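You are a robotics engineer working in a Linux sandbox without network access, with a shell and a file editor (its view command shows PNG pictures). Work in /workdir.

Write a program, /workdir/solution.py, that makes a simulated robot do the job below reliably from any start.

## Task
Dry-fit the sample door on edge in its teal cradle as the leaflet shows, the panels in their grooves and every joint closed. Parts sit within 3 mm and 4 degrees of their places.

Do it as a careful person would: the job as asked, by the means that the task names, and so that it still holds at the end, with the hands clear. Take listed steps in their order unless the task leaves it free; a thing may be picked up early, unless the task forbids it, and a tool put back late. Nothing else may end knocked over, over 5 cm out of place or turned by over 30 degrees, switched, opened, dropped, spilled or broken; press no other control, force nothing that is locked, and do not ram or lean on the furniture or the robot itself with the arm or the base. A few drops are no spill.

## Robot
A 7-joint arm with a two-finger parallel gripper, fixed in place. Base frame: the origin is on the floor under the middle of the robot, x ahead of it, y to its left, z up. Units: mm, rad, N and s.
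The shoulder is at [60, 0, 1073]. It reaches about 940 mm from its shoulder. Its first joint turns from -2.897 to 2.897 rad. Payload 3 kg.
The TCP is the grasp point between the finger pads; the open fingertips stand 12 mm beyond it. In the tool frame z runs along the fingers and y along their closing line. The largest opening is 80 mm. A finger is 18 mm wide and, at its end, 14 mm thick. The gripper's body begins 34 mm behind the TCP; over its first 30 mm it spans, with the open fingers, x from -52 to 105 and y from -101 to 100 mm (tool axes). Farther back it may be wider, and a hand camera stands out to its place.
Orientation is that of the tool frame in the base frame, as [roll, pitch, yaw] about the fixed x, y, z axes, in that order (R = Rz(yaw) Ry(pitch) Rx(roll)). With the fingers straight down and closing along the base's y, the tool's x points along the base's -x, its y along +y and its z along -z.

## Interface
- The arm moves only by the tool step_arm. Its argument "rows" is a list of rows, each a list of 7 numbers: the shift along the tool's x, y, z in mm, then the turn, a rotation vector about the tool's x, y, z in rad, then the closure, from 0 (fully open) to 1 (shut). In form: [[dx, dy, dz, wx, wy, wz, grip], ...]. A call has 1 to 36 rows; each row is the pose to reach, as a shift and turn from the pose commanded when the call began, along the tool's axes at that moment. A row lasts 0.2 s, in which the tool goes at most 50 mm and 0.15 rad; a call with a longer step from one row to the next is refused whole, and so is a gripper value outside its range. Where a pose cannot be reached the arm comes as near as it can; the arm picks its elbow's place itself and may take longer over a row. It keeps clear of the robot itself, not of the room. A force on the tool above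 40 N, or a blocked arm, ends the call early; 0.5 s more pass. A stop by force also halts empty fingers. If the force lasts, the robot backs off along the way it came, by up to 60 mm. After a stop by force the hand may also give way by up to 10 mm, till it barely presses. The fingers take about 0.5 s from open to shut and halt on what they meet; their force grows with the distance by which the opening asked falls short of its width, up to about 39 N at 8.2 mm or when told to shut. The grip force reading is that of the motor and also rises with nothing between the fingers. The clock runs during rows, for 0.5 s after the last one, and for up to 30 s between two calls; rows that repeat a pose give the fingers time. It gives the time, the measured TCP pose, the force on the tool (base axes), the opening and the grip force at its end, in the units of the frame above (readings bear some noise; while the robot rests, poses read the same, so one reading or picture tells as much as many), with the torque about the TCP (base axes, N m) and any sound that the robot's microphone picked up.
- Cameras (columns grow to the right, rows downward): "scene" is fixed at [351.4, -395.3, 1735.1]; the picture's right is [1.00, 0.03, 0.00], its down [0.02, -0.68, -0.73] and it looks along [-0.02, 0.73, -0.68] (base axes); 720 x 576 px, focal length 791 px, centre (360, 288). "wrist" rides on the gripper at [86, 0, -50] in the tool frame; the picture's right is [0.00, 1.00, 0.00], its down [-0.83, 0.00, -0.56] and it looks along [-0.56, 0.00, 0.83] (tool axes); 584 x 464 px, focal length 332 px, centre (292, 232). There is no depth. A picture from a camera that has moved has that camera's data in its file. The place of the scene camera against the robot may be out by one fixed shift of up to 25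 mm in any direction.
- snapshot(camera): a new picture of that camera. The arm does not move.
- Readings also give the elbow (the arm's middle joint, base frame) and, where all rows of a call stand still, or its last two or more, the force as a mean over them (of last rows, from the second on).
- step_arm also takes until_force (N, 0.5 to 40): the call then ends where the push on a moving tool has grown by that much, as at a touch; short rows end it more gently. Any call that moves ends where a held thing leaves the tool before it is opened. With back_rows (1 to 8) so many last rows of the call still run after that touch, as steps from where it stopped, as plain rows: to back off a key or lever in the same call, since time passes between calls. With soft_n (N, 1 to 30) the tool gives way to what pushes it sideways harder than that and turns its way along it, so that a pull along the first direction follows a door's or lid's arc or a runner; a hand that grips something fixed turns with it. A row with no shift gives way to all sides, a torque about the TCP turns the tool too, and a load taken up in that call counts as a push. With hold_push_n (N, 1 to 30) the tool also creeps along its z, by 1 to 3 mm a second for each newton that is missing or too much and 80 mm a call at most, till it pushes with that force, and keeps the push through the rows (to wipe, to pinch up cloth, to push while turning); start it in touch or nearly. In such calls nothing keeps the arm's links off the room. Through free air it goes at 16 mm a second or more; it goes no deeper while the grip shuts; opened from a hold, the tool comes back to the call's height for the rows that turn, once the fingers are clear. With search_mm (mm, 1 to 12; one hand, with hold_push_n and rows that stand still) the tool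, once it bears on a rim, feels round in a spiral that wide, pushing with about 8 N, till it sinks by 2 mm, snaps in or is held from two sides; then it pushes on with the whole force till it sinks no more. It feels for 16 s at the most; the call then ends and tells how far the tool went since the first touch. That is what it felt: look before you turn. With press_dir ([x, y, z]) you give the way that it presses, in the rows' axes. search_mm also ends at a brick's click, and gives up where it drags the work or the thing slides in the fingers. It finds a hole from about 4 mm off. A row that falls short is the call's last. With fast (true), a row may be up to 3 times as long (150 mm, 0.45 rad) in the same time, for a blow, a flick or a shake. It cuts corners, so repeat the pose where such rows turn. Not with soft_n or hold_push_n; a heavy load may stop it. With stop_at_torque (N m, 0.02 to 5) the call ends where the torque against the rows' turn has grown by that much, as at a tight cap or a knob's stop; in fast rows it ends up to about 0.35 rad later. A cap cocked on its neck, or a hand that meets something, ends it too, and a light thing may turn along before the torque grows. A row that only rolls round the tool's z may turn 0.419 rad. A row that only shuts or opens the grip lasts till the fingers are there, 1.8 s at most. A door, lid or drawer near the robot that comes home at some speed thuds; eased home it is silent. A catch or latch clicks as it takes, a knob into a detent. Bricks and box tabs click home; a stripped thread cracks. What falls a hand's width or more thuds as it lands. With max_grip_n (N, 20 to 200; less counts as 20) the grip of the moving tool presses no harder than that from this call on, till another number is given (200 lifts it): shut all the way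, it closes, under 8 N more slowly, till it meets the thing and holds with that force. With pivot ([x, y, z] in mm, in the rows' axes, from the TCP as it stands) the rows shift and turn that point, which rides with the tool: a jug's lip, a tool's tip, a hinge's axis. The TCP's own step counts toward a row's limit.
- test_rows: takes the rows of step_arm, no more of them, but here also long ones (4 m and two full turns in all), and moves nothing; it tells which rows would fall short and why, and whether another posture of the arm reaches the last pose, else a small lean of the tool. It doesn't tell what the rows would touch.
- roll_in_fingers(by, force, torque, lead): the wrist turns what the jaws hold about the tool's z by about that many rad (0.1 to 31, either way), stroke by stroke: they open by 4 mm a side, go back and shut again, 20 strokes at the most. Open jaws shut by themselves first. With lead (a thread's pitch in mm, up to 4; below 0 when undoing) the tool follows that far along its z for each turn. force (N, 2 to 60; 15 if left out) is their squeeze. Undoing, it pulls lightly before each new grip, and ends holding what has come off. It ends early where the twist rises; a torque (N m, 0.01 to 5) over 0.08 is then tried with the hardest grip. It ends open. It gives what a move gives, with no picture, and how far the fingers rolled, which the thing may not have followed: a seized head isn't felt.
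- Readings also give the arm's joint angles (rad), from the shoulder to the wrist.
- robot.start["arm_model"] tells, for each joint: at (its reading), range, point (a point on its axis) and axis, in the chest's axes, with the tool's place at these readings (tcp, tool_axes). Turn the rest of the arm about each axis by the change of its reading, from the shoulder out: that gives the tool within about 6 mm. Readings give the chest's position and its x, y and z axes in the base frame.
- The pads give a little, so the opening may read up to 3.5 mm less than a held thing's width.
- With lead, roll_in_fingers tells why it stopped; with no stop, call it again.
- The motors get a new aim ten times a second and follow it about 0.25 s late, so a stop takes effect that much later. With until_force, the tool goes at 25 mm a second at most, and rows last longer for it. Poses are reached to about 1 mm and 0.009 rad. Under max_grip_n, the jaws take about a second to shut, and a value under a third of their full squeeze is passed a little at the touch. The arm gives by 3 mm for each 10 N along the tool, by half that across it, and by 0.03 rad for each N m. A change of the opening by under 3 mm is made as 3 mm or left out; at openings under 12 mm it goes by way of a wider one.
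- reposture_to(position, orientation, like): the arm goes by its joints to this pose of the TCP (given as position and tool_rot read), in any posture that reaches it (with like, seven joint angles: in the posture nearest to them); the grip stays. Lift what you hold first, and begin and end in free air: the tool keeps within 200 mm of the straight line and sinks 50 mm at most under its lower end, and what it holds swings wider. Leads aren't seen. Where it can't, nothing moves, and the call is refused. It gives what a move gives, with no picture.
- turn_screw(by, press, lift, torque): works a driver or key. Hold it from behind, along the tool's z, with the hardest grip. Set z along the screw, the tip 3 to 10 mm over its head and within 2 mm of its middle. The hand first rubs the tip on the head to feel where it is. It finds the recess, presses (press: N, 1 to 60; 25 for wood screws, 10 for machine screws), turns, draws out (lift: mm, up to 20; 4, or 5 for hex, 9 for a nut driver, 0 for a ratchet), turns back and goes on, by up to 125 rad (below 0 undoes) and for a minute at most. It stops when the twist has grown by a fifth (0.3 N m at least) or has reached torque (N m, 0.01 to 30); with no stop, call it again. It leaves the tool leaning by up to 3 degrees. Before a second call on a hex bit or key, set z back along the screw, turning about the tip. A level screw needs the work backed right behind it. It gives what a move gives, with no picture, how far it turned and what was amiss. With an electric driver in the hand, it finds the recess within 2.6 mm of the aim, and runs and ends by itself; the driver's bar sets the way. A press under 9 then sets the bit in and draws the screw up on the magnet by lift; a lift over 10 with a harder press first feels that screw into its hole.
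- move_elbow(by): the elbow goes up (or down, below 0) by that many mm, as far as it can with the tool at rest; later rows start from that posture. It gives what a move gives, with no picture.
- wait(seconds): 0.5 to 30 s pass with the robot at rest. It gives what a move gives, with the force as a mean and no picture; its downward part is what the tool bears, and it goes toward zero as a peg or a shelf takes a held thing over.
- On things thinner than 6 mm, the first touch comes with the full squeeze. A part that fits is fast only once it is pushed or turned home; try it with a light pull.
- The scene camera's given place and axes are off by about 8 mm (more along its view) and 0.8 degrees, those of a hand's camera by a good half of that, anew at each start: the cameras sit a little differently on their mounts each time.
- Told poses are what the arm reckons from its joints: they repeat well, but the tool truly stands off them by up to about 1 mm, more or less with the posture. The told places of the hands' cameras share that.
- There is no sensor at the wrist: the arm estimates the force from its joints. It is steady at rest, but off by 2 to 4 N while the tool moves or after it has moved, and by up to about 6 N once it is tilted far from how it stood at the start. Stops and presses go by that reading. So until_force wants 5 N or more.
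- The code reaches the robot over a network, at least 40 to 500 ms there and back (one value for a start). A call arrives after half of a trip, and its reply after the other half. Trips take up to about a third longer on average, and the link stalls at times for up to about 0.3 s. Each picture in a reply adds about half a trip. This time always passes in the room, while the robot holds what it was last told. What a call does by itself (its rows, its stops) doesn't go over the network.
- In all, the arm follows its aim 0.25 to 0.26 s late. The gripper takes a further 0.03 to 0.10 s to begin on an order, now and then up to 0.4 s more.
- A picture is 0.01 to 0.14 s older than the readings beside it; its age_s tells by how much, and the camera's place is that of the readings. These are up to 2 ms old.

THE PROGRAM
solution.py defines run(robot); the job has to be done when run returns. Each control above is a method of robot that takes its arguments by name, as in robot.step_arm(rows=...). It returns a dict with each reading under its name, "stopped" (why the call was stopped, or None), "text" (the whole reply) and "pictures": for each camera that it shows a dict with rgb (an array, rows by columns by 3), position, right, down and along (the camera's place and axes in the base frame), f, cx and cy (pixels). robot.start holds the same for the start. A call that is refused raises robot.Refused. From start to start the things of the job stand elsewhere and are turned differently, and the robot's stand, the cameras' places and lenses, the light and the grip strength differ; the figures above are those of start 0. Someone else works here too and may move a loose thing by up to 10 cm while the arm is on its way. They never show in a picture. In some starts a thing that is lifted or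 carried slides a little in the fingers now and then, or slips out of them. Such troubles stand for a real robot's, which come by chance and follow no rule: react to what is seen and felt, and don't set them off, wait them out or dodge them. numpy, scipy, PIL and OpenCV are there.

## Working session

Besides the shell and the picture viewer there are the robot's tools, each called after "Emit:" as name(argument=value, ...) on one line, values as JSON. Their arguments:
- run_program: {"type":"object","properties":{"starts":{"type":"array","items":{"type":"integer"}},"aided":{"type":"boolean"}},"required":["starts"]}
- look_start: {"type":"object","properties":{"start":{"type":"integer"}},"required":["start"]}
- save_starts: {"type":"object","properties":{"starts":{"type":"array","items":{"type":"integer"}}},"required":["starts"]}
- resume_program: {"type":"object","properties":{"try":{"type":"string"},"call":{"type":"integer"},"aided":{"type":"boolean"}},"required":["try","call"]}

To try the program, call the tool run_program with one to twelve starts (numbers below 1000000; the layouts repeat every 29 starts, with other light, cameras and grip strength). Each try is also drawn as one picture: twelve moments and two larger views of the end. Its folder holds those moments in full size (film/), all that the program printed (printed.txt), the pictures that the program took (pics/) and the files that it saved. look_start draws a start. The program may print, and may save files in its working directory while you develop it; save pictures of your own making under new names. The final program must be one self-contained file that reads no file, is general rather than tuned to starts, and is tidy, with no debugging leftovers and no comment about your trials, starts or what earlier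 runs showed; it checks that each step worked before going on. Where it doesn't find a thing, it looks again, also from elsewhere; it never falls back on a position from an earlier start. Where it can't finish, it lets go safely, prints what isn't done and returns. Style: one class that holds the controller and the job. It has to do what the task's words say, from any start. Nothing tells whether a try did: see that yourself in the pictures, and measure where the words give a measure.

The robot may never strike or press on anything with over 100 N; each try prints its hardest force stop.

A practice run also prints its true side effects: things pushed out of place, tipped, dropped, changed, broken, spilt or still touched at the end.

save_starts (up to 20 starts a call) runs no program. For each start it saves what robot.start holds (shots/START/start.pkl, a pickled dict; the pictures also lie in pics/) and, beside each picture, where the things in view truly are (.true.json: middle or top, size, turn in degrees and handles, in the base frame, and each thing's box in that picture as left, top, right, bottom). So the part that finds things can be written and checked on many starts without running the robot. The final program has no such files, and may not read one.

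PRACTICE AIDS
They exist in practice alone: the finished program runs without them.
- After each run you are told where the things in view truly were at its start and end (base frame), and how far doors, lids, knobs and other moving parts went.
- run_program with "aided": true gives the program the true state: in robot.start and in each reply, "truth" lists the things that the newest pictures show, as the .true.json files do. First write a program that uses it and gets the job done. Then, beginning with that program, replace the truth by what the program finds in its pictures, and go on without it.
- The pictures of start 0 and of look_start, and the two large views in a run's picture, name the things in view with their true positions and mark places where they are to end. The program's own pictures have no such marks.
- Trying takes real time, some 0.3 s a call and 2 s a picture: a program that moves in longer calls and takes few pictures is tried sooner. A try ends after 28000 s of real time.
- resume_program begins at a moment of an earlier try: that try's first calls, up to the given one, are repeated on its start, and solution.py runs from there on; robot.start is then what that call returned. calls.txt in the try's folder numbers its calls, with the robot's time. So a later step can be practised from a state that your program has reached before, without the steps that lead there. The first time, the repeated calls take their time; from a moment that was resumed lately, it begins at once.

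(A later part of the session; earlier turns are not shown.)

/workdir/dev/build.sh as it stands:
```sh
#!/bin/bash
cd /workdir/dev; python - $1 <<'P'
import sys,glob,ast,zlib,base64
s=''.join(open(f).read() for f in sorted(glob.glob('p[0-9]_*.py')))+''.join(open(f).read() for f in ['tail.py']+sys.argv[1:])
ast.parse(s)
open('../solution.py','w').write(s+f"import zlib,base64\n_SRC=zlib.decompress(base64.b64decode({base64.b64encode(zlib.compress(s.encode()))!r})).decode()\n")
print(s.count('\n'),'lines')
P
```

```bash
cd /workdir/dev && cat p3_vis.py p4_find.py; sed -n 448,458p p6_job.py
```

```text
# ---------------------------------------------------------------- pictures

FIXED = [1e-3] * 6
ARM_SIGMA = [0.7, 0.7, 0.7, 0.1, 0.1, 0.1]
MOUNT_SIGMA = [8, 8, 8, 0.45, 0.45, 0.45]
KIT = body("kit", np.eye(4), FIXED)


def make_view(picture, frame, tool=None, gap=80.0, mount=np.eye(4)):
    """A picture with its camera, in the given frame; with the tool's pose, the fingers count as hiding things."""
    told = shift(*picture["position"])
    axes = np.array([picture["right"], picture["down"], picture["along"]]).T
    told[:3, :3] = Rotation.from_matrix(axes).as_matrix()
    told = inv(frame) @ told
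    return SimpleNamespace(
        image=cv2.GaussianBlur(picture["rgb"].astype(np.float32), (0, 0), 0.6), focal=picture["f"],
        centre=np.array([picture["cx"], picture["cy"]]) - 0.5, told=told, error=np.eye(4), mount=mount,
        camera=told @ mount, tool=tool, fingers=None if tool is None else finger_shape(gap), tints=None)


def true_tool(view):
    return view.told @ view.error @ inv(view.told) @ view.tool


def project(view, points):
    local = apply(inv(view.camera), points)
    return local[..., :2] / np.maximum(local[..., 2:], 1.0) * view.focal + view.centre


def in_frame(view, pixels, border=3):
    return ((pixels > border) & (pixels < 2 * view.centre - border)).all(-1)


def sample(image, pixels):
    return cv2.remap(image, pixels.astype(np.float32), None, cv2.INTER_LINEAR, borderMode=cv2.BORDER_REPLICATE)


def hidden(view, points, bodies):
    """Which of the points lie behind a body or a finger."""
    covered = np.zeros(len(points), bool)
    solids = [(SHAPES[b.kind], b.pose, 0.2) for b in bodies]
    if view.fingers:
        solids.append((view.fingers, true_tool(view), -1.5))
    for shape, pose, shrink in solids:
        eye = apply(inv(pose), view.camera[:3, 3])
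        rays = (points - view.camera[:3, 3]) @ pose[:3, :3]
        for planes in shape.hulls:
            slope = planes[:, :3] @ rays.T + 1e-9
            crossing = -(planes[:, :3] @ eye + planes[:, 3] + shrink)[:, None] / slope
            enter = np.where(slope < 0, crossing, 0).max(0)
            covered |= np.maximum(enter, 0) < np.where(slope > 0, crossing, 1).min(0).clip(None, 1)
    return covered


def find_edges(view, thing, bodies, reach):
    """For each visible edge point of a body, the offset in pixels to the likeliest edge in the picture."""
    shape = SHAPES[thing.kind]
    points = apply(thing.pose, shape.points)
    pixels = project(view, points)
    keep = np.flatnonzero(in_frame(view, pixels, reach + 2))
    if thing.kind != "pads":
        keep = keep[~hidden(view, points[keep], bodies)]
    if len(keep) < 5:
        return None
    points, pixels, numbers = points[keep], pixels[keep], shape.numbers[keep]
    along = project(view, points + shape.directions[keep] @ thing.pose[:3, :3].T) - pixels
    normals = along[:, ::-1] * [1, -1] / (np.linalg.norm(along, axis=1, keepdims=True) + 1e-9)
    steps = np.arange(-reach - 1.5, reach + 1.51, 0.5)
    colours = sample(view.image, pixels[:, None] + steps[:, None] * normals[:, None])
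    slopes = (colours[:, 2:] - colours[:, :-2]) / (colours[:, 2:] + colours[:, :-2] + 80).mean(2, keepdims=True)
    same = (numbers[1:] == numbers[:-1])[:, None, None]
    pooled = slopes.copy()
    pooled[1:] += np.where(same, slopes[:-1], slopes[1:])
    pooled[:-1] += np.where(same, slopes[1:], slopes[:-1])
    contrast = np.linalg.norm(pooled - 0.5 * pooled.mean(2, keepdims=True), axis=2)
    left, middle, right = contrast[:, :-2], contrast[:, 1:-1], contrast[:, 2:]
    offsets = steps[2:-2] + 0.25 * (left - right) / np.minimum(left - 2 * middle + right, -1e-9)
    strength = np.where((middle > left) & (middle >= right), middle ** 2 / (middle ** 2 + 0.05 ** 2), 0)
    best = (strength * np.exp(-0.5 * (steps[2:-2] / (0.8 * reach + 0.5)) ** 2)).argmax(1)
    rows = np.arange(len(best))
    return SimpleNamespace(points=points, normals=normals, offsets=np.clip(offsets[rows, best], -reach - 1, reach + 1),
                           strength=strength[rows, best], scale=np.linalg.norm(along, axis=1))


def fit(views, things, others, reaches, settle=False, mounting=False):
    """Moves the things until their edges lie on those of the pictures.

    Each thing carries `sigma`, how far it may shift (mm) and turn (degrees) along its own axes.
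    With `settle` each view's `error` (of the told arm pose) is fitted too, with `mounting` their common `mount`.
    """
    sigma = np.array([t.sigma for t in things] + [ARM_SIGMA if settle else FIXED] * len(views)
                     + [MOUNT_SIGMA if mounting else FIXED], float)
    sigma[:, 3:] = np.radians(sigma[:, 3:])
    prior = 1 / sigma.ravel() ** 2
    anchors = [inv(t.pose) for t in things]
    for reach in reaches:
        rows, matches = [], []
        for k, view in enumerate(views):
            for i, thing in enumerate(things + ([body("pads", true_tool(view))] if mounting else [])):
                found = find_edges(view, thing, things + others, reach)
                if found is None:
                    continue
                local = apply(inv(view.camera), found.points)
                pull = np.c_[found.normals, -(found.normals * local[:, :2]).sum(1) / local[:, 2]]
                pull *= view.focal / local[:, 2:]
                jac = np.zeros((len(pull), len(sigma), 6))
                jac[:, -1] = -np.c_[pull, np.cross(local, pull)]
                if i < len(things):
                    pull = pull @ view.camera[:3, :3].T @ thing.pose[:3, :3]
                    jac[:, i] = np.c_[pull, np.cross(apply(inv(thing.pose), found.points), pull)]
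                    jac[:, len(things) + k] = jac[:, -1]
                rows.append(jac.reshape(len(pull), -1))
                matches.append((found.offsets, found.strength))
        if not rows:
            return
        jac, (offsets, strength) = np.concatenate(rows), np.hstack(matches)
        drift = np.concatenate([to_twist(a @ t.pose) for a, t in zip(anchors, things)]
                               + [to_twist(v.error) * settle for v in views] + [to_twist(views[0].mount) * mounting])
        step = np.zeros(len(prior))
        for scale in np.array([0.6, 0.4, 0.3, 0.25]) * reach:
            weights = 0.1 * strength / (1 + ((offsets - jac @ step) / scale) ** 2) / min(scale, 0.6) ** 2
            step = np.linalg.solve(jac.T * weights @ jac + np.diag(prior), jac.T @ (weights * offsets) - prior * drift)
        changes = [from_twist(twist) for twist in step.reshape(-1, 6)]
        for thing, change in zip(things, changes):
            thing.pose = thing.pose @ change
        for view, change in zip(views, changes[len(things):]):
            if settle or mounting:
                view.error, view.mount = view.error @ change, view.mount @ changes[-1]
                view.camera = view.told @ view.error @ view.mount


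def edge_support(views, thing, others, slack=1.0):
    """The share of a body's visible edges that the pictures confirm, the near ones counting more; and their points."""
    found = list(filter(None, (find_edges(view, thing, [thing] + others, 2.5 * slack) for view in views)))
    if not found:
        return 0.0, 0
    hits = np.concatenate([f.strength * np.exp(-0.5 * (f.offsets / slack) ** 2) for f in found])
    return np.average(hits, weights=np.concatenate([f.scale ** 2 + 1e-6 for f in found])), len(hits)


def plan_view(view, image, plane, xs, ys):
    """The image as seen square on to a plane, and where it is valid."""
    pixels = project(view, apply(plane, np.stack(np.broadcast_arrays(xs, ys[:, None], 0.0), -1)))
    return sample(image, pixels), in_frame(view, pixels)


def find_cradle(view, shoulder, height):
    """Score and rough kit pose of the teal bar that best matches the cradle's base."""
    red, green, blue = np.log(view.image + 8).transpose(2, 0, 1)
    tint = (green + blue) / 2 - red
    tint -= np.clip(np.percentile(tint, 75), -0.1, 0.1)
    teal = np.clip((tint - 0.12) / 0.15, 0, 1) * np.clip((0.25 - np.abs(green - blue)) / 0.1, 0, 1)
    xs, ys = np.arange(-700, 701, 5.0), np.arange(250, 951, 5.0)
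    best = (-1.0, None)
    for angle in range(-180, 0, 3):
        plane = shift(shoulder[0], shoulder[1], height) @ turn(z=angle)
        seen, valid = plan_view(view, teal.astype(np.float32), plane @ shift(z=CRADLE_FLOOR), xs, ys)
        inner, outer = (cv2.boxFilter(seen * valid, -1, size, normalize=False) for size in ((73, 17), (93, 37)))
        score = inner / (73 * 17) - 1.5 * (outer - inner) / (93 * 37 - 73 * 17)
        row, column = np.unravel_index(score.argmax(), score.shape)
        if score[row, column] > best[0]:
            best = (score[row, column], plane @ shift(xs[column], ys[row]))
    return best


def mount_from_pads(views):
    """A first guess of the hand camera's mounting error, from where the open fingers' pads show."""
    grey = np.log(np.mean([view.image.mean(2) for view in views], 0) + 20)
    points = SHAPES["pads"].points[::2]
    inward = np.sign(points[:, 1:2]) * [0, 44.5, 0] + [5, 0, -3] - points
    inward *= 1.3 / np.linalg.norm(inward, axis=1, keepdims=True)
    shifts = np.array(list(product(np.arange(-18, 18.1), np.arange(-18, 18.1), np.arange(-24, 24.1, 2))))
    view = views[0]
    levels = []
    for side in (points - inward, points + inward):
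        local = apply(inv(view.told) @ view.tool, side)[:, None] - shifts
        pixels = local[..., :2] / local[..., 2:] * view.focal + view.centre
        levels.append(np.hstack([sample(grey, part) for part in np.array_split(pixels, 2, 1)]))
    return shift(*shifts[np.tanh(2 * (levels[0] - levels[1])).mean(0).argmax()])


# ---------------------------------------------------------------- finding parts

RANDOM = np.random.default_rng(0)
SURE = 0.72             # a fit with this support needs no rivals


def tints(view):
    """Per pixel how much it looks like wood and like a pale tenon, judged against the grey board."""
    if view.tints is None:
        shades = np.log(view.image + 4)
        spots = np.array(list(product(range(-430, 431, 10), range(-150, 151, 10), [0])))
        spots = spots[in_frame(view, project(view, spots))]
        spots = spots[~hidden(view, spots, [KIT])]
        if len(spots) > 20:
            colours = sample(shades, project(view, spots)[None])[0]
            warmth = colours[:, 0] - colours[:, 2]
            shades = shades - np.median(colours[warmth <= np.percentile(warmth, 40)], 0)
        red, green, blue = shades.transpose(2, 0, 1)
        wood = np.clip((red - blue - 0.12) / 0.15, 0, 1) * np.clip((red - green - 0.03) / 0.08, 0, 1)
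        view.tints = np.dstack([wood, 2 * green - red - blue]).astype(np.float32)
    return view.tints


def silhouette(view, solids):
    """1 where the picture shows one of these shapes, each given with its pose and a margin in pixels."""
    mask = np.zeros(view.image.shape[:2], np.float32)
    for shape, pose, margin in solids:
        for corners in shape.corners:
            outline = cv2.convexHull(project(view, apply(pose, corners)).astype(np.int32))
            cv2.polylines(cv2.fillConvexPoly(mask, outline, 1), [outline], True, 1, margin)
    return mask


def plan_maps(views, known, height, xs, ys):
    """Edge direction (two layers) and woodiness at one height, averaged over the views; known parts are left out."""
    total, count = np.zeros((len(ys), len(xs), 3), np.float32), np.full((len(ys), len(xs), 1), 0.3, np.float32)
    for view in views:
        covered = silhouette(view, [(view.fingers, true_tool(view), 15)] + [(SHAPES[b.kind], b.pose, 1) for b in known])
        layers = np.dstack([np.log(view.image + 30), tints(view)[..., 0], 1 - covered])
        seen, valid = plan_view(view, layers, shift(z=height), xs, ys)
        colour = seen[..., :3] - 0.5 * seen[..., :3].mean(2, keepdims=True)
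        gx, gy = (cv2.Sobel(colour, -1, *order) / 4 for order in ((1, 0), (0, 1)))
        energy = (gx * gx + gy * gy).sum(2) + 0.04 ** 2
        weight = (valid * seen[..., 4])[..., None]
        total += weight * np.dstack([(gy * gy - gx * gx).sum(2) / energy, -2 * (gx * gy).sum(2) / energy, seen[..., 3]])
        count += weight
    return cv2.GaussianBlur(total / count, (0, 0), 0.8)


def find_rectangles(views, known, length, width, height, most):
    """Poses (x along the length) of the best wooden rectangles of that size that face up at that height."""
    pixel = 2.0
    xs, ys = np.arange(-600, 541, pixel), np.arange(-280, 301, pixel)
    maps = plan_maps(views, known, height, xs, ys)
    best, angles = np.full(maps.shape[:2], -1.0), np.zeros(maps.shape[:2])
    side = int(np.hypot(length, width) / pixel / 2) + 3
    u, v = np.meshgrid(*[np.arange(-side, side + 1) * pixel] * 2)
    for angle in np.radians(np.arange(0, 180, 450 / length)):
        along, across = np.abs(u * np.cos(angle) + v * np.sin(angle)), np.abs(v * np.cos(angle) - u * np.sin(angle))
        sides = np.maximum(0, 2 - np.abs(across - width / 2)) * (along < length / 2)
        ends = np.maximum(0, 2 - np.abs(along - length / 2)) * (across < width / 2)
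        inside = (along < length / 2 - 3) & (across < width / 2 - 3)
        edges = maps[..., 0] * np.cos(2 * angle) + maps[..., 1] * np.sin(2 * angle)
        score = (cv2.filter2D(edges, -1, 0.7 * sides / sides.sum() - 0.3 * ends / ends.sum())
                 + cv2.filter2D(maps[..., 2], -1, inside / inside.sum()) - 1)
        angles[score > best] = np.degrees(angle)
        best = np.maximum(best, score)
    peaks = np.argwhere((best == cv2.dilate(best, np.ones((9, 9)))) & (best > 0.03))
    peaks = peaks[np.argsort(-best[tuple(peaks.T)])[:most]]
    return [shift(xs[column], ys[row], height) @ turn(z=angles[row, column]) for row, column in peaks]


def stray_wood(view, known):
    """Per pixel 1 for wood on the board that no known body accounts for, -1 where no part is, 0 where that can't be told."""
    board, cradle, holders = (silhouette(view, [(SHAPES[kind], np.eye(4), 3)]) for kind in ("board", "cradle", "slots"))
    covered = silhouette(view, [(view.fingers, true_tool(view), 15)] + [(SHAPES[b.kind], b.pose, 3) for b in known])
    wood = tints(view)[..., 0]
    signs = wood * np.maximum(cv2.erode(board, np.ones((13, 13))), cradle) - (1 - wood) * (1 - cradle)
    return cv2.GaussianBlur(signs * (1 - covered) * (1 - holders), (0, 0), 1.5)


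def stray_poses(views, kind, known, groups=16, size=200):
    """Rough poses in which a part would cover the stray wood in all views; each group of random guesses breeds one."""
    half = HALF_SIZES[family(kind)]
    cells = half * list(product(*[np.linspace(-1, 1, 2 * n + 1)[1::2] for n in np.ceil(np.sqrt(half / 2)).astype(int)]))
    maps = [stray_wood(view, known) for view in views]

    def cover(points):
        for view, signs in zip(views, maps):
            pixels = project(view, points)
            yield sample(signs, pixels) * in_frame(view, pixels)

    places = RANDOM.uniform([-460, -180, 0], [460, 180, 130], (300, 300, 3))
    places = RANDOM.permutation(places.reshape(-1, 3)[np.argsort(sum(cover(places)), None)[-groups * size:]])
    axes = Rotation.random(len(places), RANDOM).as_matrix()
    for spread in np.geomspace(25, 1.5, 20):
        noise = RANDOM.normal(size=(len(places), 6)) * spread * RANDOM.random((len(places), 1))
        places = places + noise[:, :3] / 2
        axes = axes @ Rotation.from_rotvec(noise[:, 3:] / np.sqrt(half @ half - half ** 2)).as_matrix()
        merit = -2 * places[:, 2] - 40 * np.maximum(0, np.abs(axes[:, 2]) @ half - places[:, 2] - 4)
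        for view, covered in zip(views, cover(places[:, None] + cells @ axes.transpose(0, 2, 1))):
            rays = view.camera[:3, 3] - places
            area = np.abs((rays[:, None] @ axes)[:, 0]) @ (half.prod() / half) / np.linalg.norm(rays, axis=1)
            merit += area * covered.mean(1)
        best = np.argsort(-merit.reshape(groups, size))[:, :size // 10] + size * np.arange(groups)[:, None]
        places, axes = places[np.tile(best, 10).ravel()], axes[np.tile(best, 10).ravel()]
    return [np.r_[np.c_[rot, place], [[0, 0, 0, 1]]] for rot, place in zip(axes[::size], places[::size])]


def best_fit(views, kind, guesses, others, sigma, reaches=(6, 4, 3, 2, 1.5)):
    """The best supported of the fits from several first guesses, as a body with its `support`."""
    things = [body(kind, guess, sigma) for guess in guesses]
    for thing in things:
        fit(views, [thing], others, reaches)
        share, thing.count = edge_support(views, thing, others)
        thing.support = share * min(1.0, thing.count / (25 * len(views)))
    return max(things, key=lambda thing: thing.support)


def likeliest(views, kind, guesses, others, slack, most):
    """The few guesses that the pictures support best as they are."""
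    shares = [edge_support(views, body(kind, guess), others, slack)[0] for guess in guesses]
    return [guesses[i] for i in np.argsort(shares)[::-1][:most]]


def fit_in_hand(view, part, grasp, others):
    """Fits a held part. Unless the grasp is firm it settles a little, and may have slid across the pads."""
    if grasp.firm:
        return best_fit([view], part.kind, [part.pose], others, [0.4, 0.7, 0.4, 0.5, 1, 0.5], (5, 3, 2, 1.5))
    closing = np.abs(grasp.settled[:3, 1]).round()
    sigma, reaches = np.r_[3 - 2.3 * closing, 0.7 + 3.3 * closing], (14, 10, 7, 5, 3, 2, 1.5)
    stayed = best_fit([view], part.kind, [part.pose], others, sigma, reaches)
    if stayed.support > 0.55:
        return stayed
    short, long = np.eye(3)[np.argsort(HALF_SIZES[family(part.kind)] * (1 - closing))[1:]]
    guesses = [part.pose @ shift(*a * short + b * long) for a, b in product(range(-16, 17, 4), range(-24, 25, 8))]
    slid = best_fit([view], part.kind, likeliest([view], part.kind, guesses, [], 4, 8), others, sigma, reaches)
    return slid if slid.support > stayed.support + 0.2 else stayed


def fit_in_door(view, part, others, sure):
    """Fits a part of the door; unless it sits home with a support of `sure`, it may be caught on its way down or lean."""
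    near = (4, 3, 2, 1.5)
    play, guesses = 2, [part.pose @ shift(x) for x in (0, -5, 5)]
    if part.kind == "bottom stile":
        play, guesses = 0.2, [shift(-part.pose[0, 3]) @ part.pose]
    if part.kind == "top stile":
        guesses = likeliest([view], "stile ends", [part.pose @ shift(x) for x in np.arange(-60, 61, 1.5)], others, 1, 1)
    seated = best_fit([view], part.kind, guesses, others, [play, 0.5, 0.2, 0.2, 0.1, 0.3], near)
    if seated.count < 20:
        seated.pose, seated.support = part.pose, woodiness(view, part)
        return seated
    if seated.support > sure:
        return seated
    caught = [seated.pose @ shift(z=z) @ turn(y=tilt) for z, tilt in ((9, 0), (4.5, 1.7), (4.5, -1.7), (9, 3.2), (9, -3.2))]
    leaning = [shift(z=STILE_TOP) @ turn(x=lean) @ shift(z=-STILE_TOP) @ part.pose for lean in (-8, -6, -3.5, 3.5, 6, 8)]
    astray = best_fit([view], part.kind, caught + leaning, others, [play, 1, 3, 1.5, 1.5, 0.5], near)
    return astray if astray.support > seated.support + 0.18 else seated


def shade(view, thing, others, xs, ys, zs):
    """Mean log colour over a grid of points on a body, or None where most of them can't be seen."""
    points = apply(thing.pose, list(product(xs, ys, zs)))
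    pixels = project(view, points)
    seen = in_frame(view, pixels) & ~hidden(view, points, [thing] + others)
    return np.log(sample(view.image, pixels[seen][None])[0] + 10).mean(0) if seen.mean() > 0.5 else None


def woodiness(view, panel):
    """How much of a panel's face shows as wood."""
    points = apply(panel.pose, list(product(range(-30, 31, 10), [0], range(-40, 41, 10))))
    return sample(tints(view)[..., 0], project(view, points)[None]).mean()


def groove_signs(views, rail, others):
    """For both sides of a rail, how much its tenons' corners differ from their middles: they are cut away at a groove."""
    signs = {-1: [], 1: []}
    for view, side, end in product(views, (-1, 1), (-1, 1)):
        eye = apply(inv(rail.pose), view.camera[:3, 3])
        if abs(eye[1]) > 0.5 * np.linalg.norm(eye):
            corner, middle = (shade(view, rail, others, side * np.array(xs), [2.9 * np.sign(eye[1])],
                                    end * np.array([58, 59.5, 61])) for xs in ((16, 18, 20), (3, 6, 9)))
            if corner is not None and middle is not None:
                signs[side].append(np.linalg.norm(corner - middle - 0.7 * (corner - middle).mean()))
    return [np.median(signs[side]) if signs[side] else 0.1 for side in (-1, 1)]


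def name_rails(views, rails, known):
    """Tells the mid rail from the end rails and turns each end rail's frame towards its groove."""
    signs = [groove_signs(views, rail, known + [r for r in rails if r is not rail]) for rail in rails]
    both = [min(pair) for pair in signs]
    mid_known = any(b.kind == "mid rail" for b in known)
    ends_known = sum(b.kind == "end rail" for b in known)
    for rail, (left, right), sign in zip(rails, signs, both):
        is_mid = not mid_known and sign == max(both) and (sign > 0.12 or len(rails) + ends_known == 3)
        rail.kind = "mid rail" if is_mid else "end rail"
        if left > right:
            rail.pose = rail.pose @ turn(z=180)


def name_stiles(views, stiles, known):
    """Turns each stile's groove, which shows as a dark line, the right way; if it points up, that is the bottom stile."""
    for stile in stiles:
        others, darkness = known + [other for other in stiles if other is not stile], []
        for z in (22.6, -22.6):
            pairs = [[shade(view, stile, others, range(-140, 141, 20), ys, [z]) for ys in ((-7, 7), (-1, 1))] for view in views]
            steps = [np.abs(lips - groove).mean() for lips, groove in pairs if lips is not None and groove is not None]
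            darkness.append(np.mean(steps) if steps else 0.1)
        if darkness[0] > darkness[1]:
            stile.pose = stile.pose @ turn(x=180)
    if stiles and not any(b.kind == "bottom stile" for b in known):
        stile = min(stiles, key=lambda stile: stile.pose[2, 2])
        if stile.pose[2, 2] < -0.5 or sum("stile" in b.kind for b in known + stiles) == 2:
            stile.kind, stile.pose = "bottom stile", stile.pose @ turn(x=180)


def find_leaflet(views, others):
    guesses = [shift(x, y, -11) @ turn(z=yaw) for x, y, yaw in product(range(-48, 49, 16), (164, 182), (-2, 3))]
    return best_fit(views, "leaflet", guesses, others, [10, 8, 0.1, 0.05, 0.05, 3])


def has_space(thing, others):
    """Whether a part could lie like this; as grooves aren't cut out of the boxes, some overlap is allowed."""
    return all(gap_between([thing], [other]) > (-6 if other is KIT else -4 if other.kind == thing.kind == "panel" else -12)
               for other in others)


def find_parts(views, known, last_seen, least, anywhere=False):
    """The parts that the views show with at least this support, besides the known ones; they have yet to be named."""
    found, doubtful, wide = [], [], (12, 9, 6, 4, 3, 2, 1.5)

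    def wanted(kind):
        return sum(family(b.kind) == family(kind) for b in known + found) < PARTS[family(kind)]

    def accept(thing):
        if wanted(thing.kind) and has_space(thing, [KIT] + known + found):
            found.append(thing)

    def collect(kind, candidates, sigma, reaches=(6, 4, 3, 2, 1.5)):
        for guesses in takewhile(lambda _: wanted(kind), candidates() if wanted(kind) else []):
            thing = best_fit(views, kind, guesses, [KIT] + known + found, sigma, reaches)
            (accept if thing.support > SURE else doubtful.append)(thing)

    def stiles_on_edge():
        return [[top @ shift(0, dy, dz - 22.5) for dy in (0, -6, 6) for dz in (0, -12, 10)]
                for top in find_rectangles(views, known, 320, 19, 45, 4) + find_rectangles(views, known, 320, 19, 33, 3)]

    def stiles_lying():
        return [[top @ shift(z=dz - 9.5) @ turn(x=90 * side + roll) for side in (-1, 1) for dz, roll in ((0, 0), (6, 15), (6, -15))]
                for top in find_rectangles(views, known, 320, 45, 19, 3)]

    def rails_lying():
        poses = [(0, 0, 0), (12, 0, 0), (-6, 0, 0), (0, 10, 0), (0, -10, 0), (-2, 0, 15), (-2, 0, -15)]
        return [[top @ shift(z=dz - 9.5) @ turn(z=90) @ turn(x=90) @ turn(x=pitch, z=roll) for dz, pitch, roll in poses]
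                for top in find_rectangles(views, known, 110, 45, 19, 8)]

    def in_slots(slots, height):
        return lambda: [[shift(x + dx, y, height) for dx in (0, -8, 8, -24, 24)] for x, y in slots]

    def in_groove(kind, height, span):
        guesses = [shift(x, 0, height) for x in range(-span, span + 1, 4)]
        return lambda: [likeliest(views, kind, guesses, known + found, 2, 3)]

    def astray(kind, axis, *changes):
        """The outline says little about a part's turn around this axis, so the best rough fit is tried all round it."""
        guesses = [pose @ change for pose in stray_poses(views, kind, known + found) for change in (np.eye(4), *changes)]
        rough = best_fit(views, kind, guesses, [KIT] + known + found, [10] * 6, wide).pose
        return [[rough @ turn(*np.eye(3)[axis] * angle) for angle in range(0, 360, 18)]]

    for part in last_seen:
        kind = {"stile": "top stile"}.get(family(part.kind), family(part.kind))
        collect(kind, lambda: [[part.pose @ turn(x=180 * (part.kind == "bottom stile"))]], [6, 6, 6, 4, 4, 4])
    collect("panel", in_slots(PANEL_STANDS, 64.5), [6, 1, 1, 2, 1, 1])
    collect("top stile", stiles_on_edge, [8, 6, 6, 4, 2, 2])
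    collect("top stile", stiles_lying, [8, 6, 6, 8, 2, 2])
    collect("rail", rails_lying, [8, 8, 8, 6, 6, 8])
    collect("rail", in_slots(RAIL_HOLDERS, HOLDER_HEIGHT + 55), [6, 1, 1, 2, 2, 2])
    for kind, height, span in [("top stile", STILE_TOP - 22.5, 0), ("top stile", MIDDLE + 77.5, 40),
                               *[("rail", MIDDLE, 136)] * 3, *[("panel", MIDDLE, 104)] * 2]:
        collect(kind, in_groove(kind, height, span), [3, 2, 1, 3, 1, 1])
    if anywhere:
        for kind, *turns in [("top stile", 0, shift(20), shift(-20)), ("panel", 1, turn(y=90)), ("rail", 2, turn(z=90))]:
            collect(kind, lambda: astray(kind, *turns), [10] * 6, wide)
    for thing in sorted(doubtful, key=lambda thing: -thing.support):
        if thing.support > (least if (np.abs(thing.pose[:2, 3]) < [440, 170]).all() else max(least, 0.55)):
            accept(thing)
    return found


def refine(views, found, known):
    """Fits the parts again now that it is known what hides them; a stile's place along its length shows only at its ends."""
    for part in found:
        others, guesses = [KIT] + known + [other for other in found if other is not part], [part.pose]
        if "stile" in part.kind:
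            guesses = likeliest(views, "stile ends", [part.pose @ shift(x) for x in np.arange(-30, 31, 1.5)], others, 1, 1)
        part.pose = best_fit(views, part.kind, guesses, others, [3] * 6, (3, 2, 1.5)).pose


def name_parts(views, found, known):
    for name, kind in ((name_stiles, "top stile"), (name_rails, "rail")):
        name(views, [b for b in found if b.kind == kind], [KIT] + known + [b for b in found if b.kind != kind])
    for part in found:
        top_up(part)
        self.set_fingers(0)
        log("gap", self.gap, self.reading["grip_force"], self.reading["force"])
        if not -3.5 < self.gap - grasp.width < 2 + 0.8 * apart(grasp.pose, grasp.settled)[1]:
            raise Mishap(f"the fingers missed the {part.kind}")

    def pick(self, plan):
        part, grasp = plan.part, plan.grasp
        log("pick", part.kind, grasp.cost, grasp.opening, part.pose[:3, 3], to_twist(grasp.pose), plan.end.pose[:3, 3], apart(grasp.pose, grasp.settled)[1])
        self.grip(plan)
        offset = to_twist(inv(self.tool @ self.bias) @ part.pose @ grasp.pose) * [1, 0, 1, 0, 1, 0]
        self.held, self.errand, part.step = part, plan, None
```

```bash
cd /workdir/dev && (timeout 560 python kinsim.py 12 13 14 > k1.txt 2>&1 & timeout 560 python kinsim.py 26 27 28 > k2.txt 2>&1; wait); cat k1.txt k2.txt
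```

```text
12 33 52 bot0.0 top0.0 mid1.5 end0.0 end0.0 pan0.0 mid0.8 mid0.0 end3.7 pan0.0 top0.0 
13 88 52 bot0.0 top0.0 end0.8 pan0.0 mid3.8 mid0.0 end3.7 end1.3 pan0.0 top0.0 
14 32 45 bot0.0 top0.0 end0.8 pan0.0 mid0.8 mid0.0 end1.8 end0.0 pan0.0 top0.8 
26 51 47 bot0.0 top1.2 end1.8 end1.3 pan0.0 mid0.0 mid0.0 end2.3 pan0.0 top0.8 
27 58 49 bot0.0 top2.1 end1.0 pan0.0 mid0.8 mid0.0 end3.2 end1.3 pan0.0 top0.0 
28 42 51 bot0.0 top2.1 end0.5 pan0.0 mid0.8 mid0.0 end1.5 end1.3 pan0.0 top0.0 
```

```bash
cd /workdir/dev && ./build.sh && mkdir -p bak4 && cp p[0-9]_*.py bak4/
```

```text
1750 lines
```

Emit:
run_program(starts=[169,170,171,172,173,174,175,176,177,178,179,180])

```text
start 169: the program ran to its end; ended at 528 s after 289 calls; force stops 0; side effects: none; picture: runs/027_start169/film.png
truly, at the start (base frame, mm): door stile middle [547.0, -320.0, 754.0], turned 45.0 degrees; door stile middle [714.0, -445.0, 754.0], turned -135.0 degrees; end rail middle [910.0, -43.0, 741.0], turned -134.0 degrees; mid rail middle [840.0, -100.0, 753.0], turned 174.0 degrees; end rail middle [812.0, -6.0, 741.0], turned 161.0 degrees; door panel middle [375.0, -544.0, 796.0], turned -135.0 degrees; door panel middle [453.0, -622.0, 796.0], turned -135.0 degrees
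truly, at the end (base frame, mm): door stile middle [637.0, -367.0, 764.0], turned 45.0 degrees; door stile middle [637.0, -368.0, 919.0], turned -135.0 degrees; end rail middle [540.0, -465.0, 842.0], turned 45.0 degrees; mid rail middle [637.0, -367.0, 842.0], turned -135.0 degrees; end rail middle [734.0, -270.0, 842.0], turned -135.0 degrees; door panel middle [589.0, -416.0, 841.0], turned -135.0 degrees; door panel middle [686.0, -318.0, 841.0], turned -135.0 degrees; door cradle middle [636.0, -368.0, 777.0], turned -135.0 degrees; sample door kit board middle [636.0, -368.0, 743.0], turned -135.0 degrees
Mishap: the mid rail slipped out of the fingers.
The door is dry-fitted.
calls 289 real 626 | 289 END  1

start 170: the program ran to its end; ended at 498 s after 278 calls; force stops 0; side effects: none; picture: runs/027_start170/film.png
truly, at the start (base frame, mm): door stile middle [339.0, 361.0, 754.0], turned 128.0 degrees; door stile middle [516.0, 502.0, 754.0], turned -45.0 degrees; end rail middle [157.0, 529.0, 741.0], turned -132.0 degrees; mid rail middle [55.0, 631.0, 741.0], turned 31.0 degrees; end rail middle [345.0, 666.0, 741.0], turned 34.0 degrees; door panel middle [615.0, 163.0, 796.0], turned -45.0 degrees; door panel middle [693.0, 240.0, 796.0], turned -45.0 degrees; door cradle middle [438.0, 424.0, 777.0], turned -45.0 degrees; sample door kit board middle [438.0, 424.0, 743.0], turned -45.0 degrees
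truly, at the end (base frame, mm): door stile middle [439.0, 425.0, 764.0], turned 135.0 degrees; door stile middle [439.0, 425.0, 919.0], turned -45.0 degrees; end rail middle [341.0, 522.0, 842.0], turned -45.0 degrees; mid rail middle [438.0, 425.0, 842.0], turned -45.0 degrees; end rail middle [536.0, 328.0, 842.0], turned 134.0 degrees; door panel middle [486.0, 377.0, 841.0], turned -45.0 degrees; door panel middle [390.0, 473.0, 841.0], turned -45.0 degrees; door cradle middle [438.0, 424.0, 777.0], turned -45.0 degrees; sample door kit board middle [438.0, 424.0, 743.0], turned -45.0 degrees
The door is dry-fitted.
calls 278 real 601 | 278 END  0

start 171: the program ran to its end; ended at 488 s after 236 calls; force stops 0; side effects: none; picture: runs/027_start171/film.png
truly, at the start (base frame, mm): door stile middle [560.0, 104.0, 754.0], turned 104.0 degrees; door stile middle [820.0, 40.0, 754.0], turned -90.0 degrees; end rail middle [623.0, 198.0, 741.0], turned 171.0 degrees; mid rail middle [553.0, 380.0, 741.0], turned 111.0 degrees; end rail middle [860.0, 303.0, 741.0], turned 118.0 degrees; door panel middle [650.0, -270.0, 796.0], turned -90.0 degrees; door panel middle [760.0, -270.0, 796.0], turned -90.0 degrees; door cradle middle [710.0, 40.0, 777.0], turned -90.0 degrees; sample door kit board middle [710.0, 40.0, 743.0], turned -90.0 degrees
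truly, at the end (base frame, mm): door stile middle [710.0, 40.0, 764.0], turned 90.0 degrees; door stile middle [711.0, 42.0, 919.0], turned -90.0 degrees; end rail middle [710.0, -98.0, 842.0], turned 90.0 degrees; mid rail middle [710.0, 40.0, 842.0], turned -90.0 degrees; end rail middle [710.0, 178.0, 842.0], turned -90.0 degrees; door panel middle [710.0, -29.0, 841.0], turned -90.0 degrees; door panel middle [710.0, 109.0, 841.0], turned -90.0 degrees; door cradle middle [710.0, 40.0, 777.0], turned -90.0 degrees; sample door kit board middle [710.0, 40.0, 743.0], turned -90.0 degrees
The door is dry-fitted.
calls 236 real 570 | 236 END  0

start 172: the program ran to its end; ended at 466 s after 259 calls; force stops 0; side effects: none; picture: runs/027_start172/film.png
truly, at the start (base frame, mm): door stile middle [292.0, 378.0, 754.0], turned -25.0 degrees; door stile middle [481.0, 537.0, 754.0], turned -45.0 degrees; end rail middle [284.0, 770.0, 741.0], turned 76.0 degrees; mid rail middle [74.0, 629.0, 741.0], turned 41.0 degrees; end rail middle [112.0, 517.0, 740.0], turned 149.0 degrees; door panel middle [580.0, 198.0, 796.0], turned -45.0 degrees; door panel middle [658.0, 276.0, 796.0], turned -45.0 degrees; door cradle middle [403.0, 460.0, 777.0], turned -45.0 degrees; sample door kit board middle [403.0, 460.0, 743.0], turned -45.0 degrees
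truly, at the end (base frame, mm): door stile middle [403.0, 459.0, 764.0], turned -45.0 degrees; door stile middle [404.0, 459.0, 919.0], turned -45.0 degrees; end rail middle [500.0, 362.0, 842.0], turned 135.0 degrees; mid rail middle [403.0, 460.0, 842.0], turned 135.0 degrees; end rail middle [306.0, 557.0, 842.0], turned -45.0 degrees; door panel middle [451.0, 411.0, 841.0], turned -45.0 degrees; door panel middle [354.0, 508.0, 841.0], turned -45.0 degrees; door cradle middle [403.0, 460.0, 777.0], turned -45.0 degrees; sample door kit board middle [403.0, 460.0, 743.0], turned -45.0 degrees
The door is dry-fitted.
calls 259 real 544 | 259 END  0

start 173: the program ran to its end; ended at 522 s after 258 calls; force stops 0; side effects: none; picture: runs/027_start173/film.png
truly, at the start (base frame, mm): door stile middle [238.0, 410.0, 754.0], turned -58.0 degrees; door stile middle [481.0, 537.0, 754.0], turned -45.0 degrees; end rail middle [309.0, 754.0, 741.0], turned 166.0 degrees; mid rail middle [49.0, 635.0, 741.0], turned -154.0 degrees; end rail middle [174.0, 599.0, 753.0], turned 68.0 degrees; door panel middle [580.0, 198.0, 796.0], turned -45.0 degrees; door panel middle [658.0, 276.0, 796.0], turned -45.0 degrees
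truly, at the end (base frame, mm): door stile middle [403.0, 460.0, 764.0], turned -45.0 degrees; door stile middle [403.0, 460.0, 919.0], turned -45.0 degrees; end rail middle [500.0, 362.0, 842.0], turned 135.0 degrees; mid rail middle [403.0, 460.0, 842.0], turned 135.0 degrees; end rail middle [305.0, 557.0, 842.0], turned -45.0 degrees; door panel middle [451.0, 412.0, 841.0], turned -45.0 degrees; door panel middle [354.0, 509.0, 841.0], turned -45.0 degrees; door cradle middle [403.0, 460.0, 777.0], turned -45.0 degrees; sample door kit board middle [403.0, 460.0, 743.0], turned -45.0 degrees
The door is dry-fitted.
calls 258 real 619 | 258 END  0

start 174: the program ran to its end; ended at 444 s after 233 calls; force stops 0; side effects: none; picture: runs/027_start174/film.png
truly, at the start (base frame, mm): door stile middle [329.0, 456.0, 754.0], turned -45.0 degrees; door stile middle [481.0, 608.0, 754.0], turned -45.0 degrees; end rail middle [82.0, 802.0, 741.0], turned -57.0 degrees; mid rail middle [143.0, 577.0, 741.0], turned -55.0 degrees; end rail middle [104.0, 654.0, 741.0], turned 74.0 degrees; door panel middle [580.0, 269.0, 796.0], turned -45.0 degrees; door panel middle [658.0, 346.0, 796.0], turned -45.0 degrees; door cradle middle [403.0, 530.0, 777.0], turned -45.0 degrees; sample door kit board middle [403.0, 530.0, 743.0], turned -45.0 degrees
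truly, at the end (base frame, mm): door stile middle [403.0, 530.0, 764.0], turned -45.0 degrees; door stile middle [404.0, 530.0, 919.0], turned -45.0 degrees; end rail middle [500.0, 434.0, 842.0], turned 135.0 degrees; mid rail middle [402.0, 531.0, 842.0], turned -45.0 degrees; end rail middle [305.0, 628.0, 842.0], turned -45.0 degrees; door panel middle [451.0, 483.0, 841.0], turned -45.0 degrees; door panel middle [354.0, 579.0, 841.0], turned -45.0 degrees; door cradle middle [403.0, 530.0, 777.0], turned -45.0 degrees; sample door kit board middle [403.0, 530.0, 743.0], turned -45.0 degrees
The door is dry-fitted.
calls 233 real 506 | 233 END  0

start 175: the program ran to its end; ended at 519 s after 258 calls; force stops 0; side effects: none; picture: runs/027_start175/film.png
truly, at the start (base frame, mm): door stile middle [363.0, 453.0, 754.0], turned -41.0 degrees; door stile middle [516.0, 643.0, 754.0], turned -45.0 degrees; end rail middle [169.0, 671.0, 741.0], turned 48.0 degrees; mid rail middle [229.0, 613.0, 741.0], turned -54.0 degrees; end rail middle [228.0, 782.0, 741.0], turned 44.0 degrees; door panel middle [615.0, 304.0, 796.0], turned -45.0 degrees; door panel middle [693.0, 382.0, 796.0], turned -45.0 degrees; door cradle middle [438.0, 566.0, 777.0], turned -45.0 degrees; sample door kit board middle [438.0, 566.0, 743.0], turned -45.0 degrees
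truly, at the end (base frame, mm): door stile middle [439.0, 566.0, 764.0], turned -45.0 degrees; door stile middle [440.0, 565.0, 919.0], turned -45.0 degrees; end rail middle [341.0, 664.0, 842.0], turned -45.0 degrees; mid rail middle [438.0, 567.0, 842.0], turned 135.0 degrees; end rail middle [535.0, 469.0, 842.0], turned 135.0 degrees; door panel middle [486.0, 518.0, 841.0], turned -45.0 degrees; door panel middle [389.0, 615.0, 841.0], turned -45.0 degrees; door cradle middle [438.0, 566.0, 777.0], turned -45.0 degrees; sample door kit board middle [438.0, 566.0, 743.0], turned -45.0 degrees
Mishap: the mid rail is no longer where it was.
The door is dry-fitted.
calls 258 real 581 | 258 END  1

start 176: the program ran to its end; ended at 423 s after 235 calls; force stops 0; side effects: none; picture: runs/027_start176/film.png
truly, at the start (base frame, mm): door stile middle [489.0, 258.0, 754.0], turned 93.0 degrees; door stile middle [720.0, 190.0, 754.0], turned -90.0 degrees; end rail middle [446.0, 531.0, 741.0], turned -76.0 degrees; mid rail middle [688.0, 518.0, 741.0], turned 77.0 degrees; end rail middle [525.0, 622.0, 741.0], turned -49.0 degrees; door panel middle [550.0, -120.0, 796.0], turned -90.0 degrees; door panel middle [660.0, -120.0, 796.0], turned -90.0 degrees; door cradle middle [610.0, 190.0, 777.0], turned -90.0 degrees; sample door kit board middle [610.0, 190.0, 743.0], turned -90.0 degrees
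truly, at the end (base frame, mm): door stile middle [610.0, 190.0, 764.0], turned 90.0 degrees; door stile middle [610.0, 191.0, 919.0], turned -90.0 degrees; end rail middle [610.0, 328.0, 842.0], turned -90.0 degrees; mid rail middle [610.0, 190.0, 842.0], turned 90.0 degrees; end rail middle [610.0, 53.0, 842.0], turned 91.0 degrees; door panel middle [610.0, 122.0, 841.0], turned -90.0 degrees; door panel middle [610.0, 260.0, 841.0], turned -90.0 degrees; door cradle middle [610.0, 190.0, 777.0], turned -90.0 degrees; sample door kit board middle [610.0, 190.0, 743.0], turned -90.0 degrees
Mishap: the mid rail is no longer where it was.
The door is dry-fitted.
calls 235 real 498 | 235 END  1

start 177: the program ran to its end; ended at 1525 s after 686 calls; force stops 0; side effects: none; picture: runs/027_start177/film.png
truly, at the start (base frame, mm): door stile middle [359.0, -380.0, 754.0], turned 45.0 degrees; door stile middle [537.0, -481.0, 754.0], turned -135.0 degrees; end rail middle [678.0, -322.0, 743.0], turned 80.0 degrees; mid rail middle [501.0, -101.0, 735.0], turned -6.0 degrees; end rail middle [778.0, -279.0, 741.0], turned -173.0 degrees; door panel middle [198.0, -580.0, 796.0], turned -135.0 degrees; door panel middle [276.0, -658.0, 796.0], turned -135.0 degrees
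truly, at the end (base frame, mm): door stile middle [460.0, -403.0, 764.0], turned 45.0 degrees; door stile middle [369.0, -495.0, 919.0], turned 45.0 degrees; end rail middle [362.0, -501.0, 842.0], turned 45.0 degrees; mid rail middle [460.0, -403.0, 842.0], turned -135.0 degrees; end rail middle [557.0, -305.0, 842.0], turned -135.0 degrees; door panel middle [412.0, -451.0, 841.0], turned -135.0 degrees; door panel middle [509.0, -354.0, 841.0], turned -135.0 degrees; door cradle middle [460.0, -403.0, 777.0], turned -135.0 degrees; sample door kit board middle [460.0, -403.0, 743.0], turned -135.0 degrees
Mishap: the top stile slipped out of the fingers.
Mishap: the top stile slipped out of the fingers.
Mishap: the top stile slipped out of the fingers.
Mishap: the top stile slipped out of the fingers.
Mishap: the top stile is no longer where it was.
Mishap: the top stile slipped out of the fingers.
Mishap: a part of the door is not where it was put.
Mishap: no end rail is to be seen.
Mishap: no end rail is to be seen.
Mishap: no end rail is to be seen.
Mishap: no end rail is to be seen.
Mishap: no end rail is to be seen.
Mishap: no end rail is to be seen.
Not done: right end rail, right panel, top stile.
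calls 686 real 2095 | 686 END right end rail, right panel, top stile 13

start 178: the program ran to its end; ended at 503 s after 249 calls; force stops 0; side effects: none; picture: runs/027_start178/film.png
truly, at the start (base frame, mm): door stile middle [187.0, 527.0, 754.0], turned -45.0 degrees; door stile middle [339.0, 679.0, 754.0], turned -45.0 degrees; end rail middle [-6.0, 699.0, 741.0], turned -114.0 degrees; mid rail middle [-81.0, 734.0, 741.0], turned -33.0 degrees; end rail middle [103.0, 517.0, 738.0], turned -114.0 degrees; door panel middle [438.0, 339.0, 796.0], turned -45.0 degrees; door panel middle [516.0, 417.0, 796.0], turned -45.0 degrees
truly, at the end (base frame, mm): door stile middle [261.0, 601.0, 764.0], turned -45.0 degrees; door stile middle [261.0, 601.0, 919.0], turned -45.0 degrees; end rail middle [359.0, 504.0, 842.0], turned 135.0 degrees; mid rail middle [261.0, 601.0, 842.0], turned -45.0 degrees; end rail middle [164.0, 698.0, 842.0], turned -45.0 degrees; door panel middle [310.0, 553.0, 841.0], turned -45.0 degrees; door panel middle [212.0, 650.0, 841.0], turned -45.0 degrees; door cradle middle [262.0, 601.0, 777.0], turned -45.0 degrees; sample door kit board middle [262.0, 601.0, 743.0], turned -45.0 degrees
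The door is dry-fitted.
calls 249 real 544 | 249 END  0

start 179: the program ran to its end; ended at 483 s after 278 calls; force stops 0; side effects: none; picture: runs/027_start179/film.png
truly, at the start (base frame, mm): door stile middle [478.0, 198.0, 754.0], turned 111.0 degrees; door stile middle [720.0, 190.0, 754.0], turned -90.0 degrees; end rail middle [451.0, 487.0, 741.0], turned -127.0 degrees; mid rail middle [604.0, 567.0, 741.0], turned 179.0 degrees; end rail middle [673.0, 433.0, 753.0], turned -78.0 degrees; door panel middle [550.0, -120.0, 796.0], turned -90.0 degrees; door panel middle [660.0, -120.0, 796.0], turned -90.0 degrees; door cradle middle [610.0, 190.0, 777.0], turned -90.0 degrees; sample door kit board middle [610.0, 190.0, 743.0], turned -90.0 degrees
truly, at the end (base frame, mm): door stile middle [610.0, 190.0, 764.0], turned 90.0 degrees; door stile middle [610.0, 190.0, 919.0], turned -90.0 degrees; end rail middle [610.0, 328.0, 842.0], turned -90.0 degrees; mid rail middle [610.0, 191.0, 842.0], turned -90.0 degrees; end rail middle [610.0, 53.0, 842.0], turned 90.0 degrees; door panel middle [610.0, 123.0, 841.0], turned -90.0 degrees; door panel middle [610.0, 260.0, 841.0], turned -90.0 degrees; door cradle middle [610.0, 190.0, 777.0], turned -90.0 degrees; sample door kit board middle [610.0, 190.0, 743.0], turned -90.0 degrees
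The door is dry-fitted.
calls 278 real 552 | 278 END  0

start 180: the program ran to its end; ended at 771 s after 304 calls; force stops 0; side effects: none; picture: runs/027_start180/film.png
truly, at the start (base frame, mm): door stile middle [359.0, 355.0, 754.0], turned -46.0 degrees; door stile middle [481.0, 608.0, 754.0], turned -45.0 degrees; end rail middle [180.0, 541.0, 741.0], turned -65.0 degrees; mid rail middle [121.0, 637.0, 741.0], turned -162.0 degrees; end rail middle [284.0, 828.0, 741.0], turned -95.0 degrees; door panel middle [580.0, 269.0, 796.0], turned -45.0 degrees; door panel middle [658.0, 346.0, 796.0], turned -45.0 degrees
truly, at the end (base frame, mm): door stile middle [403.0, 531.0, 764.0], turned -45.0 degrees; door stile middle [404.0, 531.0, 919.0], turned -45.0 degrees; end rail middle [306.0, 628.0, 842.0], turned -45.0 degrees; mid rail middle [403.0, 531.0, 842.0], turned 135.0 degrees; end rail middle [500.0, 434.0, 842.0], turned 135.0 degrees; door panel middle [451.0, 483.0, 841.0], turned -45.0 degrees; door panel middle [355.0, 580.0, 841.0], turned -45.0 degrees; door cradle middle [403.0, 530.0, 777.0], turned -45.0 degrees; sample door kit board middle [403.0, 530.0, 743.0], turned -45.0 degrees
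The door is dry-fitted.
calls 304 real 854 | 304 END  0
```

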